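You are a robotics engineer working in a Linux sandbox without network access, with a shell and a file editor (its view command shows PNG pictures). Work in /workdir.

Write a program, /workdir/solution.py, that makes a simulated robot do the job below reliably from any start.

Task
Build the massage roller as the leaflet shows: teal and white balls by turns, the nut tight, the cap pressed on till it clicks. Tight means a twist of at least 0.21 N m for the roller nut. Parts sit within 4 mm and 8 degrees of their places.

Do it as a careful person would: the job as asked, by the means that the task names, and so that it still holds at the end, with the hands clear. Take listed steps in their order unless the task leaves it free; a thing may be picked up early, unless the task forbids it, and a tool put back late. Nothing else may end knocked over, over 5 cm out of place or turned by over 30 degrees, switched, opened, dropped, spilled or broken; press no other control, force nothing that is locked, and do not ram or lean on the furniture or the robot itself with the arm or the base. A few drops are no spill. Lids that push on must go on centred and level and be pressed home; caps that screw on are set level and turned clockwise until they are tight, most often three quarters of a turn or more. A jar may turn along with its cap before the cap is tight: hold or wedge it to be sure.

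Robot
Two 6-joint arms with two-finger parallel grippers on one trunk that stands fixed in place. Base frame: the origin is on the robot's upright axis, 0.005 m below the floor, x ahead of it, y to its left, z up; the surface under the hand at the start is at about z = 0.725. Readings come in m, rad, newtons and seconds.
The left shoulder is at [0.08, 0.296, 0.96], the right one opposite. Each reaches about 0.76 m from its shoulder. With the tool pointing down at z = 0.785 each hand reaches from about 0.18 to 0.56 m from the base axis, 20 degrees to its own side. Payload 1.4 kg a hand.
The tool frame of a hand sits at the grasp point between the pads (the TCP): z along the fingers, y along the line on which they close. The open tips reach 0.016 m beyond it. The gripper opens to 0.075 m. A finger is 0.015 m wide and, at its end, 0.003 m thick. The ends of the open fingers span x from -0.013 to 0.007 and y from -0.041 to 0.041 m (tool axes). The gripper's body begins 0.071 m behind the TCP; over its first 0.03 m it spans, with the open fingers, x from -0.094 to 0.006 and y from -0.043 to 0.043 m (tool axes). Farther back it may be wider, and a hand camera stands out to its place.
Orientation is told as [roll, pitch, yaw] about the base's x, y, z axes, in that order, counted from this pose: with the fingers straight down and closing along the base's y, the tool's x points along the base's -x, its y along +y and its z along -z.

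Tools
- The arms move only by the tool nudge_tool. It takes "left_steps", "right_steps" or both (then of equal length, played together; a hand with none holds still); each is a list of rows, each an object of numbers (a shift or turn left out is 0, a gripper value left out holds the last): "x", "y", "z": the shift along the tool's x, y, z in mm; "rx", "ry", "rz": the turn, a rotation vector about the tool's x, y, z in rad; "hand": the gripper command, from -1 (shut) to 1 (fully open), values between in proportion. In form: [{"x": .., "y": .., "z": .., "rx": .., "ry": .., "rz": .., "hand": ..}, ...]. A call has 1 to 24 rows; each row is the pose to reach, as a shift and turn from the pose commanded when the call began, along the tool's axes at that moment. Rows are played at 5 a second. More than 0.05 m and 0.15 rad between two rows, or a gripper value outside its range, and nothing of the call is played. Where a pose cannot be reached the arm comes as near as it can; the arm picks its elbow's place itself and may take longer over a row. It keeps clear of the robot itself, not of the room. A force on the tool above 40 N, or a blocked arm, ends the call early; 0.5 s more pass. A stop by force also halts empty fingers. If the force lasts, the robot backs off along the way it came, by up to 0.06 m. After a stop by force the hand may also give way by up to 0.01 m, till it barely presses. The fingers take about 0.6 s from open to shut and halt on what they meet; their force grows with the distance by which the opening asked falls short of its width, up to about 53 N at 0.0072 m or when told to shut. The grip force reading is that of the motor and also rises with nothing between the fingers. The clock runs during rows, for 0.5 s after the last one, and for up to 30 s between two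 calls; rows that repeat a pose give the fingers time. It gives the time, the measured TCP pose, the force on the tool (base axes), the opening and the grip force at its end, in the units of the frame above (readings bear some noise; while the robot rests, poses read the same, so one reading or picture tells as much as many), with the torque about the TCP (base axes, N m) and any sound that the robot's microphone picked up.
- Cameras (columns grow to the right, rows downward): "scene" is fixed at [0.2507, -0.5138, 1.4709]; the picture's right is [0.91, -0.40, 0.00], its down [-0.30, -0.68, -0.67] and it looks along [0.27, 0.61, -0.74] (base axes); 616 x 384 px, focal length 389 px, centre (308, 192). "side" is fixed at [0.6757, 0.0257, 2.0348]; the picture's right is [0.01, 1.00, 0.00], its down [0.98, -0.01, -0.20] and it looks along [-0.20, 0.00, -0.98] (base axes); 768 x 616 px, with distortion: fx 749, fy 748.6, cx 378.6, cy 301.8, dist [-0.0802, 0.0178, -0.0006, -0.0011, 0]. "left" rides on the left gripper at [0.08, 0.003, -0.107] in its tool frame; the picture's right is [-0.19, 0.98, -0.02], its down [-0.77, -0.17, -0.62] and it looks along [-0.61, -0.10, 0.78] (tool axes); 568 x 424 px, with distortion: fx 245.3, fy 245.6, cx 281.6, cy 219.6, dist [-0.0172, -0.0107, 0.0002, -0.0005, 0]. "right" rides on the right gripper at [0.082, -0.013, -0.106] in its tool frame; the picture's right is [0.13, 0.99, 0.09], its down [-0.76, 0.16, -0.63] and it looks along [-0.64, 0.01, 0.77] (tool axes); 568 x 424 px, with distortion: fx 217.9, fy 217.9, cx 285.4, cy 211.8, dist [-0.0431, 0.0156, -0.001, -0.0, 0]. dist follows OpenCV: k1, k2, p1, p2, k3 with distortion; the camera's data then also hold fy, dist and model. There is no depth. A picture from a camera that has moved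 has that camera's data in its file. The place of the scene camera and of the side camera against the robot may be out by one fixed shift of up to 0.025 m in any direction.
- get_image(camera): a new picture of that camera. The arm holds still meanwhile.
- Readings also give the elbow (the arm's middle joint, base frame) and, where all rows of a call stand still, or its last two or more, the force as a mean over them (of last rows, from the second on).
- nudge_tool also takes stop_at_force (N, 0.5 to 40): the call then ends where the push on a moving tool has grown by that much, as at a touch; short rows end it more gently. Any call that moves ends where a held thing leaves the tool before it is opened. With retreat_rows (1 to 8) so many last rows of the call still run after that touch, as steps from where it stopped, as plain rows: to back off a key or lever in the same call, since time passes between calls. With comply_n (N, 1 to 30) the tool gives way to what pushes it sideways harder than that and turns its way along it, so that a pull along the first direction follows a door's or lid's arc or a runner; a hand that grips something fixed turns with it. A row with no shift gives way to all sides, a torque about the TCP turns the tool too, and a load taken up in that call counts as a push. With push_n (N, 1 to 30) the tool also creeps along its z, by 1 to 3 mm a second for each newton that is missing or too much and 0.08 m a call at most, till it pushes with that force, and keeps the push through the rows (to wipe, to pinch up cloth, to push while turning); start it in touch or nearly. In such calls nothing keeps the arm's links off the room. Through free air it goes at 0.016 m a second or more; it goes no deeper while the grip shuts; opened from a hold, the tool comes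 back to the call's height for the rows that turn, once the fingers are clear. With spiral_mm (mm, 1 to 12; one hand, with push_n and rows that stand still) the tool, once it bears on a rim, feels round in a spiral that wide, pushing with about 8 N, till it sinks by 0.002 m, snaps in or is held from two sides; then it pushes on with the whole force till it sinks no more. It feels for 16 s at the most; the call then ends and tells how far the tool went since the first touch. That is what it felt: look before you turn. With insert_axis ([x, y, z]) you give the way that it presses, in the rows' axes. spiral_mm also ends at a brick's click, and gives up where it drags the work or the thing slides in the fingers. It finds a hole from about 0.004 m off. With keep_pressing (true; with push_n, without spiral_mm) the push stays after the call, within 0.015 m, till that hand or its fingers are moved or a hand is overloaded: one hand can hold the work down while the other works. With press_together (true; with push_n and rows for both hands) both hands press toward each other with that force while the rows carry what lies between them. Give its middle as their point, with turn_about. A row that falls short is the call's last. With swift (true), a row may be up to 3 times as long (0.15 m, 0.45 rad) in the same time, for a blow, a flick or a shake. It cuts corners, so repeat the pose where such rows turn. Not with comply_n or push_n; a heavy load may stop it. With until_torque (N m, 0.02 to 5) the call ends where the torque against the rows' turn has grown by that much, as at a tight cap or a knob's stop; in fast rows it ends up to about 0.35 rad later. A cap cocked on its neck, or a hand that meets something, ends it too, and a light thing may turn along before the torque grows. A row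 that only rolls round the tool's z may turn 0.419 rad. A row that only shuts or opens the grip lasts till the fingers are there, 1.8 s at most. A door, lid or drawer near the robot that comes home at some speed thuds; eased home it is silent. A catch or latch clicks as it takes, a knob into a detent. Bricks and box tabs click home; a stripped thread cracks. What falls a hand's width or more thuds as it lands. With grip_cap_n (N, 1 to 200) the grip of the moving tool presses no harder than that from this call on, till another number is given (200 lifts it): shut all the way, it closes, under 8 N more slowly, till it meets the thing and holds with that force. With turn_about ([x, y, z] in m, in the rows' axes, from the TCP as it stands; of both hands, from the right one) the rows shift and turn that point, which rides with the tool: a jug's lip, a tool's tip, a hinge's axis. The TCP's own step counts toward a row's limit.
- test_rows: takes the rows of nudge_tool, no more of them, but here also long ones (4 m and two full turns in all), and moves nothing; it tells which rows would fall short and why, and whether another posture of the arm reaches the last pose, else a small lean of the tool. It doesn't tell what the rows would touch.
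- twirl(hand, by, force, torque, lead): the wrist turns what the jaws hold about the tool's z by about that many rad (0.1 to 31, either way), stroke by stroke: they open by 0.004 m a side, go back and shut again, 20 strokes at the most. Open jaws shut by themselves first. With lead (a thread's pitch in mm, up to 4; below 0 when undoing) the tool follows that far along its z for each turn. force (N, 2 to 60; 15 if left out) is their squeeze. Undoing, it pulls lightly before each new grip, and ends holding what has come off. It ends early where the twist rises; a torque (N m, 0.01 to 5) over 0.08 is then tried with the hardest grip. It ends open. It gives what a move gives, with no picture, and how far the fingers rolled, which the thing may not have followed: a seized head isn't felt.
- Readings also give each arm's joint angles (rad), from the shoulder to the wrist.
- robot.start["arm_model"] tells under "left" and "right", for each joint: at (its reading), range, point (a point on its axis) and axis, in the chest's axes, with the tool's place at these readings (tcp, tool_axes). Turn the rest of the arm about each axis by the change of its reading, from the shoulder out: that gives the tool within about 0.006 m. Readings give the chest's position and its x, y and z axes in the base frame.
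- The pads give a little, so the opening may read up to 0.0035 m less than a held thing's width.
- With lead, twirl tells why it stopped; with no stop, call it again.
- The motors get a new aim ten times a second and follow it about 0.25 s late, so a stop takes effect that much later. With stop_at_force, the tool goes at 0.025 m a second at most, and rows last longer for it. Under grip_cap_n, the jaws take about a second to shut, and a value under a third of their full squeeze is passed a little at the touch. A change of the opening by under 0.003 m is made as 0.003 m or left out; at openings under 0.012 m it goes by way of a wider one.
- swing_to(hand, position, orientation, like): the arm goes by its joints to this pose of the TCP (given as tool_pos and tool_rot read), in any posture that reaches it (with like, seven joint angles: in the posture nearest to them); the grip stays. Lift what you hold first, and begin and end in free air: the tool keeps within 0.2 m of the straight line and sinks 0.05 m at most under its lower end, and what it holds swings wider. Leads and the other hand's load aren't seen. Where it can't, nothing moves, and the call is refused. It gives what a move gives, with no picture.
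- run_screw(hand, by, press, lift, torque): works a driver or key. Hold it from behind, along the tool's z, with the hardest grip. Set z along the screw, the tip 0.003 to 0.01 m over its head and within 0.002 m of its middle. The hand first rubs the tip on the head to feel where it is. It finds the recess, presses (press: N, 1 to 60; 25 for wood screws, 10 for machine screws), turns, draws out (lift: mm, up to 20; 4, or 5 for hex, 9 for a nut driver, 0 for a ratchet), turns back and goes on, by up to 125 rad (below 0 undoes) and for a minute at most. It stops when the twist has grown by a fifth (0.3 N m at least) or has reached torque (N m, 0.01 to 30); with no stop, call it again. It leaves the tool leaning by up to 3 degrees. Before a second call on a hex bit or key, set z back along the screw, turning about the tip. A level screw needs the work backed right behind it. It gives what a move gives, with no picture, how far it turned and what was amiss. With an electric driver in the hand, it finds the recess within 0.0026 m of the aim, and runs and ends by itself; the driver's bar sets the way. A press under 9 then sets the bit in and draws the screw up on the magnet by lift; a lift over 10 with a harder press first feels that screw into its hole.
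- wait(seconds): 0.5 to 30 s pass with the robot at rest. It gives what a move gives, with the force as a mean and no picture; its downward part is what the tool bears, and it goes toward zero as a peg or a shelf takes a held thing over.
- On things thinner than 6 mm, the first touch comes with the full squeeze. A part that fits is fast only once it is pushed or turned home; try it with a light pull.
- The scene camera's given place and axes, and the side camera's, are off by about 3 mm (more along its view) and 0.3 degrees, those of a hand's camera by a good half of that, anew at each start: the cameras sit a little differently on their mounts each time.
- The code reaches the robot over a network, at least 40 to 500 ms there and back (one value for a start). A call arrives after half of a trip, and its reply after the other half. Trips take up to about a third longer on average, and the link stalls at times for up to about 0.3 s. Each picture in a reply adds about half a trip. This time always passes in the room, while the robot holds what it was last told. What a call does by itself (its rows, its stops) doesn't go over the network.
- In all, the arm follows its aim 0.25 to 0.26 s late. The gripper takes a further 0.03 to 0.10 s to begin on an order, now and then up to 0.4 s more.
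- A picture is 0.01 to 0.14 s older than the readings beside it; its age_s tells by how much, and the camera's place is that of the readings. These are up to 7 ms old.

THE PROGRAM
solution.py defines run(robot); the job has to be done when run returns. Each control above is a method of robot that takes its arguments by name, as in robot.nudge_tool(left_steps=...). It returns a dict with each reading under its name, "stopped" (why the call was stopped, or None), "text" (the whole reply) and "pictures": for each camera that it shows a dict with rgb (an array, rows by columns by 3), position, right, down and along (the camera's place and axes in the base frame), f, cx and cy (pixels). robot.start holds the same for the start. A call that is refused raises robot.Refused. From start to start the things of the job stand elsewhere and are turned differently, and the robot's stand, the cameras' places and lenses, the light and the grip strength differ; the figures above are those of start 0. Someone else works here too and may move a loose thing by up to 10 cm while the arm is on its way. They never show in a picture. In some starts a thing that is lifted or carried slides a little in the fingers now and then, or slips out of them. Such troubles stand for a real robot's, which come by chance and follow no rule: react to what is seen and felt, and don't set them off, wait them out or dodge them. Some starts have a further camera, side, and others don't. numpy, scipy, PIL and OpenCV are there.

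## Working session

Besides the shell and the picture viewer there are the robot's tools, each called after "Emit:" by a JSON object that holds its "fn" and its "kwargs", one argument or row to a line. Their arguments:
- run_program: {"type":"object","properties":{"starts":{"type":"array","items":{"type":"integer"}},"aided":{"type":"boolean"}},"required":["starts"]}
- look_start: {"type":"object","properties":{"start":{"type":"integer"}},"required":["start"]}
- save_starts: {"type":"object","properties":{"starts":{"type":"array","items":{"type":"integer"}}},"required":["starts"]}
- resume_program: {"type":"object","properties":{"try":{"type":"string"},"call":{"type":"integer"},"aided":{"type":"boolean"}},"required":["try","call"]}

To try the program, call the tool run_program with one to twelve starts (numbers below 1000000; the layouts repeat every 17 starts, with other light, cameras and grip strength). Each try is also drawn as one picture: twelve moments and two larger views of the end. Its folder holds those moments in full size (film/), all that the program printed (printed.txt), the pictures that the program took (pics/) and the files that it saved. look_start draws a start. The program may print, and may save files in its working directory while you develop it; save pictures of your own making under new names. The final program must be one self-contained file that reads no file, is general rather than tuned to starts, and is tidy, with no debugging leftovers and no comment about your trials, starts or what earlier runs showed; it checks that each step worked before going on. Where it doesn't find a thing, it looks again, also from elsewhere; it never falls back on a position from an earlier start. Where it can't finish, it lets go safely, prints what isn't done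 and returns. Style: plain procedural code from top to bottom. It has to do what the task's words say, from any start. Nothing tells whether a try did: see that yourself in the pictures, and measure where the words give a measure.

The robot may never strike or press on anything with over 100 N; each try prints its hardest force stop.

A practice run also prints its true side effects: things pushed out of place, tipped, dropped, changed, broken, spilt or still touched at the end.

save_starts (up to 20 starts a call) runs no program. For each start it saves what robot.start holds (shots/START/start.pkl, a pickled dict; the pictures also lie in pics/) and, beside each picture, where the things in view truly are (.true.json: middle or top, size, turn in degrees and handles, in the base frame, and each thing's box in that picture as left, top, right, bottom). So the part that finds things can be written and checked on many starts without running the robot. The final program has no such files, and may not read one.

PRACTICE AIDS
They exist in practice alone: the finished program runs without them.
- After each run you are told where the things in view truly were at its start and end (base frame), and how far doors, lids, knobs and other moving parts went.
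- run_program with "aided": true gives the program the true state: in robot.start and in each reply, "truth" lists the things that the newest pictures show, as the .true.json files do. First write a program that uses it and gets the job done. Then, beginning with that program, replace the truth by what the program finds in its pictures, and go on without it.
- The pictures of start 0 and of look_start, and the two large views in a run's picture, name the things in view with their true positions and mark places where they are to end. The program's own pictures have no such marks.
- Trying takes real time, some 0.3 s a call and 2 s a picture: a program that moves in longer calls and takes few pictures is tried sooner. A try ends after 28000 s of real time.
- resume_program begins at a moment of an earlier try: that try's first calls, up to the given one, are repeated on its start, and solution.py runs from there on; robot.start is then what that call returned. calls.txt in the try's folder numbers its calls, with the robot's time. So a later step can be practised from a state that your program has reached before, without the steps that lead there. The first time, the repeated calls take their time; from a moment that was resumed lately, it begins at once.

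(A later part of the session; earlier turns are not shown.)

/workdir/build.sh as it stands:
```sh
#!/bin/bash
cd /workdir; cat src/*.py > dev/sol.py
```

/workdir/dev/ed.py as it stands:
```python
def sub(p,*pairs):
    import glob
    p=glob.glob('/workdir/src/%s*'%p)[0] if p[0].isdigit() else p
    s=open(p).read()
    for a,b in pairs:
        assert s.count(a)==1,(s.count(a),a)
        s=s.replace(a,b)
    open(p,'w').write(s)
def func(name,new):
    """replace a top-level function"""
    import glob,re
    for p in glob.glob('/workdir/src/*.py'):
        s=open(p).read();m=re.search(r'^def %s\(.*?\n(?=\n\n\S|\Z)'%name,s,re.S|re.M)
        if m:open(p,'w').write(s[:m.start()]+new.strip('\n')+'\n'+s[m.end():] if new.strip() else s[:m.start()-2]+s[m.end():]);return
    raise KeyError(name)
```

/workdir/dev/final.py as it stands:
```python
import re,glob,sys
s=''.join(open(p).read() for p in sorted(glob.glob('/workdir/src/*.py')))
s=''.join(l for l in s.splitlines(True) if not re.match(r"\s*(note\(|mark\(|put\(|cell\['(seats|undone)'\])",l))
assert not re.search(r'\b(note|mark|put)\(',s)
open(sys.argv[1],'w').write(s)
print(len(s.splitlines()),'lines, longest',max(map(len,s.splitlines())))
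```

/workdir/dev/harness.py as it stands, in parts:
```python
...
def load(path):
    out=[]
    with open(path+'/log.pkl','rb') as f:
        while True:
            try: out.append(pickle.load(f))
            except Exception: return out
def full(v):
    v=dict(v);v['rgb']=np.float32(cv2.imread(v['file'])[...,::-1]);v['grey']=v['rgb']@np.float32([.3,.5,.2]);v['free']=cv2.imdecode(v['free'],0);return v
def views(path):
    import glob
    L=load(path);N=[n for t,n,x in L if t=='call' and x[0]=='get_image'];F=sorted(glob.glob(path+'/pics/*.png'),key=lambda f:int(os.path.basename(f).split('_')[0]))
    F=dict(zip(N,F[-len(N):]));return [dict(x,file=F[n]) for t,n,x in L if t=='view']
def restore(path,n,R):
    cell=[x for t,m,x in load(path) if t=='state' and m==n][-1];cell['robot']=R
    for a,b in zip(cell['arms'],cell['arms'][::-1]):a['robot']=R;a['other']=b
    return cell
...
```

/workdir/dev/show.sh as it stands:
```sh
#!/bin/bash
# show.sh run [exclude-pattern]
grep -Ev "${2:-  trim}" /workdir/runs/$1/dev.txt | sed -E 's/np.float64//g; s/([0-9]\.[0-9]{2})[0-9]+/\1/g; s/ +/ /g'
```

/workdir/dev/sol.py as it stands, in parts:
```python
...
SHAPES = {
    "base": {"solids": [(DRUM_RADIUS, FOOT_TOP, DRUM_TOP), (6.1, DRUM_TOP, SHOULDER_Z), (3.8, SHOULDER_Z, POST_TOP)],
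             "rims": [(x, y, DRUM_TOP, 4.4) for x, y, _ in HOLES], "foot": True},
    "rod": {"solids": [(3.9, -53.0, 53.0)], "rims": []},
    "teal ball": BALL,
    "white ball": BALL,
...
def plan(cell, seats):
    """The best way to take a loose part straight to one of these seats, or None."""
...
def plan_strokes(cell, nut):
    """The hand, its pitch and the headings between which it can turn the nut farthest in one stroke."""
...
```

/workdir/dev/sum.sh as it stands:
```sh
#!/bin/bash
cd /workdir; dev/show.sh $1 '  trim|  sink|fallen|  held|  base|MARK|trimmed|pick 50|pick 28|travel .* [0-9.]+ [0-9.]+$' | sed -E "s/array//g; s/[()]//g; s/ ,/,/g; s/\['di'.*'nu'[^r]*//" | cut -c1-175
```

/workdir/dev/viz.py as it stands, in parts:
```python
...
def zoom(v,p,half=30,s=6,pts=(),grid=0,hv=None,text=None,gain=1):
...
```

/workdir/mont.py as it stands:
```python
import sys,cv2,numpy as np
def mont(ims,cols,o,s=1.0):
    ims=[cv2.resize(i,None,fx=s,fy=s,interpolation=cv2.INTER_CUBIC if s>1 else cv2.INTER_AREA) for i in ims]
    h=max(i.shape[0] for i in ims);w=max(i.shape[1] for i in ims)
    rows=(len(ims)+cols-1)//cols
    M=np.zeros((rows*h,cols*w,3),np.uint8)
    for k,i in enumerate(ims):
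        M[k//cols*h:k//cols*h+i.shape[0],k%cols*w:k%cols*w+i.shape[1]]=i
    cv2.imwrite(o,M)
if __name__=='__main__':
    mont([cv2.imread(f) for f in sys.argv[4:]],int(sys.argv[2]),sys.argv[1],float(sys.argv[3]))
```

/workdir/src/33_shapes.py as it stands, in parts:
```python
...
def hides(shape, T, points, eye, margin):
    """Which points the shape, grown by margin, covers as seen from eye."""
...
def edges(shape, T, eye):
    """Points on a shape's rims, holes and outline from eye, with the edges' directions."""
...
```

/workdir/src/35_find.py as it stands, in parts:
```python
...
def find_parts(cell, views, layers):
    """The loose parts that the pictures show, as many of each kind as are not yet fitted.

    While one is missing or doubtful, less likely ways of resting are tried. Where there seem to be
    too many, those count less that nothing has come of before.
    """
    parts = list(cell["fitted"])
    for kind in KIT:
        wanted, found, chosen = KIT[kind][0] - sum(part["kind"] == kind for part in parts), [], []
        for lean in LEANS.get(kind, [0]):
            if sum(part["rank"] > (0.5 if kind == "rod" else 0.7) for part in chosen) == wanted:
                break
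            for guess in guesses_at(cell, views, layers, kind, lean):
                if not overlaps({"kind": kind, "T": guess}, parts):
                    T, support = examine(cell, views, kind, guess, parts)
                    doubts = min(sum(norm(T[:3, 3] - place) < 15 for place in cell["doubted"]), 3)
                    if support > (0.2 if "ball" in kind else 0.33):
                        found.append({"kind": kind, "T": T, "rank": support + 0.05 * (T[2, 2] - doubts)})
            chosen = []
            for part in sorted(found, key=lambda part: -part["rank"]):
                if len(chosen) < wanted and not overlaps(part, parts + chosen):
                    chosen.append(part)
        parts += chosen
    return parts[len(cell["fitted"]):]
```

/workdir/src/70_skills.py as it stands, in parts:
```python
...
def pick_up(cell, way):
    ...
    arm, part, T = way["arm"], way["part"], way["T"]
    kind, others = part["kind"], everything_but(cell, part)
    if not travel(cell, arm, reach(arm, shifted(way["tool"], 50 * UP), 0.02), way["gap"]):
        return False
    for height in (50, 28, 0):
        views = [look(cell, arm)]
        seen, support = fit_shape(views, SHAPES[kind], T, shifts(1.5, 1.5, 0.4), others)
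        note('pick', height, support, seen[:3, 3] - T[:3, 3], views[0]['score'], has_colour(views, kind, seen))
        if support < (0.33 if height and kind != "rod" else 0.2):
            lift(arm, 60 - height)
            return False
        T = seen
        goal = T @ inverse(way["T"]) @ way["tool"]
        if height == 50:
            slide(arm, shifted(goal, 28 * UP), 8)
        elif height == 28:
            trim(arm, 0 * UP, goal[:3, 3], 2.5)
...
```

```bash
cd /workdir && python - <<'EOF'
import glob,re,collections
import numpy as np
D=collections.defaultdict(list)
for p in sorted(glob.glob('runs/02[6-9]*/dev.txt')+glob.glob('runs/0[34]*/dev.txt')):
    for l in open(p):
        k=re.search(r"PLAN \('\w+', '([\w ]+)'",l)
        if k:kind=k[1]
        k=re.match(r'\[(\d+) \d+\] pick (\d+) (\S+)',l)
        if k:D[kind,int(k[2])].append((round(float(k[3]),2),p[5:-8],int(k[1])))
for k in sorted(D):
    v=sorted(D[k]);print(k,len(v),'median',v[len(v)//2][0],[x[0] for x in v[:9]])
print(sorted(D['disc',28])[:5])
EOF
dev/sum.sh 041_start310 | awk -F'[][ ]+' '$2>686 && $2<760' | cut -c1-200;  grep -h "pick" runs/041_start310/dev.txt | awk -F'[][ ]+' '$2>686 && $2<730' | cut -c1-100
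cat > dev/t99.py <<'EOF'
from viz import *
import harness as H,sol
p='runs/041_start310';V={v['n']:v for v in H.views(p)};cell=H.restore(p,682,None);d=[q for q in cell['loose'] if q['kind']=='disc'][0];print(d)
n2=[m for t,m,x in H.load(p) if t=='state' and m>690][0];d2=[q for q in H.restore(p,n2,None)['loose'] if q['kind']=='disc'][0];print(d2)
def e(q,v):
    eye=v['T'][:3,3];E=edges(SHAPES['disc'],q['T'],eye)[0];return E[~hides(SHAPES['disc'],q['T'],E,eye,-.2)]
ims=[zoom(v,d['T'][:3,3],55,4,[e(d,v),e(d2,v)],text=n) for n in (684,686,28) for v in [H.full(V[n])]]
cv2.imwrite('v/a.png',np.hstack(ims))
EOF
python dev/t99.py
```

```text
('cap', 0) 19 median 0.67 [0.49, 0.52, 0.59, 0.6, 0.61, 0.62, 0.63, 0.64, 0.65]
('cap', 28) 19 median 0.72 [0.59, 0.6, 0.65, 0.65, 0.68, 0.68, 0.7, 0.71, 0.71]
('cap', 50) 19 median 0.75 [0.64, 0.67, 0.69, 0.71, 0.72, 0.72, 0.73, 0.73, 0.74]
('disc', 0) 21 median 0.56 [0.4, 0.41, 0.44, 0.51, 0.51, 0.52, 0.52, 0.53, 0.55]
('disc', 28) 22 median 0.59 [0.33, 0.34, 0.41, 0.41, 0.47, 0.53, 0.53, 0.54, 0.55]
('disc', 50) 22 median 0.6 [0.34, 0.38, 0.43, 0.45, 0.51, 0.51, 0.54, 0.56, 0.57]
('nut', 0) 20 median 0.51 [0.39, 0.44, 0.48, 0.48, 0.49, 0.5, 0.5, 0.51, 0.51]
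('nut', 28) 20 median 0.59 [0.41, 0.46, 0.48, 0.5, 0.53, 0.53, 0.53, 0.56, 0.57]
('nut', 50) 31 median 0.53 [0.17, 0.19, 0.19, 0.2, 0.22, 0.22, 0.23, 0.23, 0.24]
('rod', 0) 268 median 0.59 [0.17, 0.25, 0.26, 0.27, 0.28, 0.28, 0.28, 0.28, 0.29]
('rod', 28) 271 median 0.58 [0.04, 0.18, 0.18, 0.24, 0.26, 0.26, 0.27, 0.27, 0.28]
('rod', 50) 288 median 0.56 [0.01, 0.05, 0.05, 0.05, 0.09, 0.09, 0.1, 0.12, 0.13]
('teal ball', 0) 124 median 0.67 [0.42, 0.46, 0.48, 0.49, 0.49, 0.51, 0.51, 0.51, 0.51]
('teal ball', 28) 124 median 0.73 [0.55, 0.57, 0.58, 0.58, 0.6, 0.6, 0.6, 0.61, 0.61]
('teal ball', 50) 128 median 0.78 [0.02, 0.07, 0.09, 0.18, 0.62, 0.64, 0.67, 0.68, 0.68]
('washer', 0) 23 median 0.69 [0.36, 0.55, 0.55, 0.6, 0.62, 0.62, 0.66, 0.66, 0.67]
('washer', 28) 24 median 0.68 [0.33, 0.4, 0.54, 0.54, 0.56, 0.56, 0.64, 0.66, 0.66]
('washer', 50) 26 median 0.68 [0.25, 0.26, 0.34, 0.44, 0.56, 0.57, 0.6, 0.61, 0.66]
('white ball', 0) 124 median 0.62 [0.29, 0.42, 0.44, 0.46, 0.46, 0.49, 0.5, 0.5, 0.51]
('white ball', 28) 125 median 0.66 [0.31, 0.38, 0.47, 0.48, 0.48, 0.5, 0.52, 0.52, 0.53]
('white ball', 50) 130 median 0.71 [0.02, 0.08, 0.09, 0.11, 0.15, 0.41, 0.44, 0.48, 0.51]
[(0.33, '041_start310', 686), (0.34, '041_start310', 720), (0.41, '032_start201', 613), (0.41, '032_start208', 810), (0.47, '032_start211', 701)]
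[687 1298] MISHAP
[716 1358] SURVEY 12 4 
[716 1358] PLAN 'right', 'disc', [ 101.01, -259.39, 13.08], 0.98, [ 0., 0., 125.], [ 0.45, -0.63, 0.94, 5., 4.61]
[724 1400] pick 0 0.39 [0.56 0.26 0.07] 59.45 True
[725 1402] gap 22.70 [-3.04 -1.46 -2.08]
[754 1445] entered [-0.74 0.22 -5.55]
[718 1390] pick 50 0.38132005782161615 [0.49 0.25 0.03] 60.73352599729595 True
[720 1393] pick 28 0.33622166337818427 [-0.5  -0.18 -0.04] 56.691582890027284 True
[724 1400] pick 0 0.3982273082074574 [0.56 0.26 0.07] 59.45297719217511 True
{'kind': 'disc', 'T': array([[   0.94,   -0.34,   -0.02,  100.85],
       [   0.33,    0.93,   -0.15, -259.27],
       [   0.06,    0.13,    0.99,   13.09],
       [   0.  ,    0.  ,    0.  ,    1.  ]]), 'rank': np.float64(0.48758978538746456)}
{'kind': 'disc', 'T': array([[   0.94,   -0.34,   -0.02,  101.01],
       [   0.33,    0.93,   -0.15, -259.39],
       [   0.07,    0.14,    0.99,   13.08],
       [   0.  ,    0.  ,    0.  ,    1.  ]]), 'rank': np.float64(0.44770873147629664)}
```

View /workdir/v/a.png

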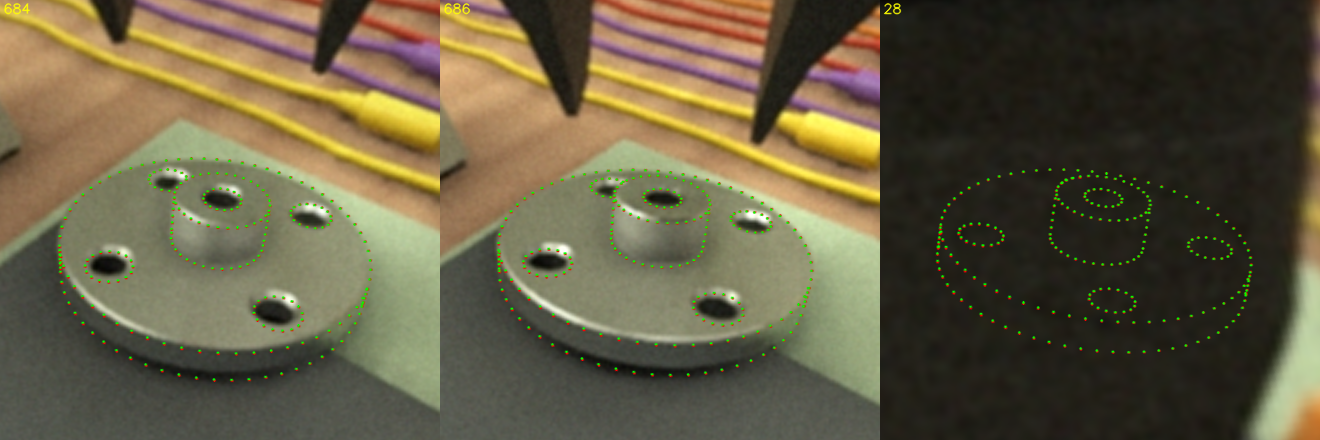

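```bash
cd /workdir && python - <<'EOF'
import glob,re,collections,sys
import numpy as np
sys.path.insert(0,'dev');import harness as H
D=collections.defaultdict(list)
for p in sorted(glob.glob('runs/02[6-9]*/dev.txt')+glob.glob('runs/0[34]*/dev.txt')):
    for l in open(p):
        k=re.search(r"PLAN \('\w+', '([\w ]+)'",l)
        if k:kind=k[1]
        k=re.match(r'\[(\d+) \d+\] pick (\d+) (\S+)',l)
        if k and int(k[2]) and kind!='rod' and 0.2<float(k[3])<0.4:print('pick',kind,k[2],round(float(k[3]),2),p[5:-8],k[1])
        k=re.match(r'\[(\d+) \d+\]   held (\S+) .* wide (\S+)',l)
        if k:D['held',kind].append((round(float(k[2])+max(0,float(k[3])*(float(k[3])>.07)),2),p[5:-8],int(k[1])))
        k=re.match(r'\[(\d+) \d+\] SITS ([a-z ]+) (\S+)',l)
        if k:D['sits',k[2]].append((round(float(k[3]),2),p[5:-8],int(k[1])))
        k=re.match(r'\[(\d+) \d+\]   base (\S+)',l)
        if k:D['base',kind if int(k[1])>45 else 'first'].append((round(float(k[2]),2),p[5:-8],int(k[1])))
    if p[5:8] in('032','038','041','030','031'):
        for t,n,x in H.load(p[:-8]):
            if t=='state':
                for q in x['loose']:D['rank',q['kind']].append((round(float(q['rank']),2),p[5:-8],n))
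                break
for k in sorted(D):
    v=sorted(D[k]);print(k,len(v),'median',v[len(v)//2][0],[x[0] for x in v[:8]],v[0][1:])
EOF
```

```text
pick nut 50 0.22 028_start102 1189
pick nut 50 0.22 028_start102 1224
pick nut 50 0.24 028_start102 1259
pick nut 50 0.3 028_start102 1329
pick nut 50 0.23 028_start102 1396
pick nut 50 0.2 028_start102 1430
pick nut 50 0.3 028_start102 1463
pick nut 50 0.23 028_start102 1497
pick washer 50 0.26 028_start103 716
pick washer 50 0.34 028_start103 750
pick washer 28 0.33 028_start103 752
pick washer 50 0.25 028_start103 785
pick washer 28 0.4 028_start103 820
pick white ball 28 0.31 032_start203 628
pick white ball 28 0.38 032_start203 665
pick disc 50 0.34 041_start310 684
pick disc 28 0.33 041_start310 686
pick disc 50 0.38 041_start310 718
pick disc 28 0.34 041_start310 720
('base', 'cap') 97 median 0.52 [0.38, 0.43, 0.43, 0.45, 0.46, 0.47, 0.47, 0.47] ('032_start204', 1060)
('base', 'disc') 75 median 0.55 [0.35, 0.35, 0.36, 0.37, 0.4, 0.4, 0.41, 0.41] ('032_start201', 644)
('base', 'first') 46 median 0.61 [0.51, 0.53, 0.54, 0.54, 0.55, 0.56, 0.57, 0.57] ('028_start113', 39)
('base', 'nut') 410 median 0.53 [0.3, 0.3, 0.32, 0.34, 0.35, 0.36, 0.36, 0.42] ('028_start100', 1412)
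('base', 'rod') 836 median 0.59 [0.28, 0.29, 0.29, 0.3, 0.3, 0.31, 0.31, 0.31] ('038_start304', 318)
('base', 'teal ball') 522 median 0.51 [0.15, 0.37, 0.39, 0.39, 0.4, 0.4, 0.4, 0.4] ('041_start311', 215)
('base', 'washer') 94 median 0.59 [0.45, 0.45, 0.46, 0.47, 0.48, 0.48, 0.48, 0.48] ('028_start100', 1277)
('base', 'white ball') 531 median 0.51 [0.35, 0.36, 0.39, 0.39, 0.39, 0.39, 0.39, 0.4] ('028_start100', 970)
('held', 'cap') 97 median 0.65 [0.28, 0.31, 0.33, 0.35, 0.38, 0.39, 0.4, 0.46] ('028_start103', 1297)
('held', 'disc') 73 median 0.56 [0.48, 0.48, 0.49, 0.5, 0.5, 0.5, 0.5, 0.5] ('041_start311', 701)
('held', 'nut') 72 median 0.62 [0.47, 0.49, 0.51, 0.53, 0.54, 0.54, 0.55, 0.56] ('032_start202', 714)
('held', 'rod') 651 median 0.6 [0.0, 0.0, 0.08, 0.29, 0.3, 0.33, 0.36, 0.36] ('030_start109', 214)
('held', 'teal ball') 513 median 0.68 [0.33, 0.34, 0.39, 0.42, 0.43, 0.43, 0.43, 0.43] ('032_start208', 239)
('held', 'washer') 86 median 0.7 [0.37, 0.42, 0.43, 0.43, 0.49, 0.55, 0.56, 0.56] ('028_start103', 829)
('held', 'white ball') 509 median 0.61 [0.35, 0.4, 0.41, 0.42, 0.44, 0.45, 0.45, 0.45] ('028_start100', 709)
('rank', 'cap') 32 median 0.77 [0.66, 0.67, 0.67, 0.67, 0.68, 0.73, 0.74, 0.75] ('032_start204', 39)
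('rank', 'disc') 32 median 0.66 [0.49, 0.49, 0.49, 0.5, 0.54, 0.61, 0.62, 0.63] ('030_start4', 35)
('rank', 'nut') 32 median 0.74 [0.69, 0.7, 0.7, 0.7, 0.7, 0.7, 0.71, 0.72] ('041_start310', 35)
('rank', 'rod') 128 median 0.68 [0.56, 0.56, 0.58, 0.59, 0.59, 0.59, 0.6, 0.6] ('031_start13', 39)
('rank', 'teal ball') 192 median 0.83 [0.66, 0.67, 0.67, 0.67, 0.69, 0.69, 0.69, 0.7] ('038_start301', 39)
('rank', 'washer') 32 median 0.81 [0.68, 0.75, 0.76, 0.77, 0.77, 0.78, 0.78, 0.79] ('038_start301', 39)
('rank', 'white ball') 192 median 0.78 [0.5, 0.51, 0.6, 0.6, 0.6, 0.61, 0.62, 0.62] ('032_start203', 39)
('sits', 'cap') 17 median 0.74 [0.69, 0.71, 0.71, 0.71, 0.72, 0.73, 0.73, 0.74] ('032_start202', 1071)
('sits', 'disc') 19 median 0.59 [0.48, 0.49, 0.54, 0.55, 0.56, 0.57, 0.57, 0.58] ('032_start203', 730)
('sits', 'nut') 18 median 0.69 [0.61, 0.64, 0.65, 0.66, 0.67, 0.68, 0.68, 0.68] ('032_start203', 810)
('sits', 'rod') 159 median 0.56 [0.18, 0.25, 0.31, 0.36, 0.41, 0.43, 0.43, 0.43] ('038_start307', 313)
('sits', 'teal ball') 120 median 0.8 [0.5, 0.69, 0.69, 0.69, 0.7, 0.7, 0.71, 0.71] ('028_start113', 817)
('sits', 'washer') 21 median 0.62 [0.25, 0.31, 0.56, 0.57, 0.57, 0.58, 0.59, 0.59] ('028_start103', 914)
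('sits', 'white ball') 121 median 0.69 [0.0, 0.49, 0.51, 0.52, 0.52, 0.53, 0.53, 0.54] ('028_start102', 579)
```

```bash
cd /workdir && python - <<'EOF'
import sys;sys.path.insert(0,'dev')
from ed import *
sub('70',('''if support < (0.33 if height and kind != "rod" else 0.2):''','''if support < (0.3 if height == 50 and kind not in ("rod", "disc") else 0.2):'''))
sub('35',('''if support > (0.2 if "ball" in kind else 0.33):''','''if support > (0.2 if "ball" in kind or kind == "disc" else 0.33):'''))
EOF
./build.sh; cat > dev/t100.py <<'EOF'
from viz import *
import harness as H,sol,sol_old,glob
for p in sorted(glob.glob('runs/032*')+glob.glob('runs/028*'))[int(sys.argv[1])::2]:
    out=[]
    for t,n,x in H.load(p):
        if t=='state' and 'seats' in x and x['loose'] and len(x['seats'])==1:
            cell=x;cell.setdefault('failed',[])
            for a,b in zip(cell['arms'],cell['arms'][::-1]):a['other']=b
            if cell['fitted'][-1]['kind']=='nut' and cell['seats'][0]['kind']=='nut':
                if out[-1][0]!='st':
                    w=[m.plan_strokes(cell,cell['fitted'][-1]) for m in(sol_old,sol)];out.append(('st',*[round(float(k['from']-k['to']),1) for k in w]))
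                continue
            if out and out[-1][0]==cell['seats'][0]['kind'][:2]:continue
            w=[m.plan(cell,cell['seats']) for m in(sol_old,sol)];out.append((cell['seats'][0]['kind'][:2],*[k and round(float(k['cost']),1) for k in w]))
    print(p[5:],len(out),[o for o in out if None in o or abs(o[1]-o[2])>.4],flush=True)
EOF
(timeout 560 python dev/t100.py 0 > /tmp/o1.txt 2>&1 &); timeout 560 python dev/t100.py 1 > /tmp/o2.txt 2>&1; sleep 10; cat /tmp/o1.txt /tmp/o2.txt
```

```text
028_start100 8 [('ro', None, None)]
028_start103 7 []
028_start110 1 []
028_start22 9 []
032_start200 8 []
032_start202 9 []
032_start204 9 []
032_start206 9 []
032_start208 8 []
028_start102 7 []
028_start109 1 [('ro', None, None)]
028_start113 2 []
028_start25 7 [('ro', None, None)]
032_start201 8 []
032_start203 9 []
032_start205 7 []
032_start207 9 []
032_start209 8 []
032_start211 7 []
```

```bash
cd /workdir && ./build.sh && python dev/final.py solution.py && python - <<'EOF'
import ast,re
s=open('solution.py').read();t=ast.parse(s)
names=[n.name for n in t.body if isinstance(n,ast.FunctionDef)]+[x.id for n in t.body if isinstance(n,ast.Assign) for tg in n.targets for x in ast.walk(tg) if isinstance(x,ast.Name)]
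print('unused:',[n for n in names if len(re.findall(r'\b%s\b'%n,s))<2])
print('long:',[i+1 for i,l in enumerate(s.splitlines()) if len(l)>120])
import builtins,symtable
top=set(names)|set(dir(builtins))|{'itertools','cv2','np','ConvexHull','cdist','Rotation'}
def walk(tab):
    for y in tab.get_symbols():
        if y.is_global() and y.is_referenced() and y.get_name() not in top:print('undefined',y.get_name(),tab.get_name())
        if tab.get_type()=='function' and y.is_local() and not y.is_referenced() and y.get_name()!='_' and not any(y.get_name() in [z.get_name() for z in c.get_symbols()] for c in tab.get_children()):print('unused local',y.get_name(),tab.get_name())
    for c in tab.get_children():walk(c)
walk(symtable.symtable(s,'s','exec'))
EOF
grep -n "open(\|pickle\|print(" solution.py
```

```text
2059 lines, longest 120
unused: []
long: []
undefined y top
undefined x top
undefined hole top
undefined layer top
undefined kind top
undefined height top
undefined shape top
undefined side top
undefined z top
undefined radius top
unused local gap hand_corners
unused local .0 genexpr
unused local .0 genexpr
unused local padded fit_shape
unused local views edge_layers
unused local .0 genexpr
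unused local side genexpr
unused local .0 genexpr
unused local .0 genexpr
unused local a bore_of_ball
unused local .0 genexpr
unused local .0 genexpr
unused local .0 genexpr
unused local T moved_along
unused local as_one find_base
unused local .0 genexpr
unused local .0 genexpr
unused local .0 genexpr
unused local by_joint calibrate
unused local spots look_from_above
unused local reaches look_from_above
unused local part everything_but
unused local .0 genexpr
unused local origin send
unused local .0 genexpr
unused local .0 genexpr
unused local aim nudge_joints
unused local .0 genexpr
unused local place holds_on
unused local tool misgivings
unused local .0 genexpr
unused local .0 genexpr
unused local seats needed_for
unused local .0 genexpr
unused local ring watch_posture
unused local .0 genexpr
unused local arm round_post
unused local nut round_post
unused local pitch round_post
2056:        print("The robot refused a call:", refusal)
2059:    print("Not done: " + ", ".join(undone) + "." if undone else "The massage roller is built.")
```

```bash
cd /workdir && cp solution.py old/final_042.py && rm -rf old/src_042 && cp -r src old/src_042
```

```text
(no output)
```

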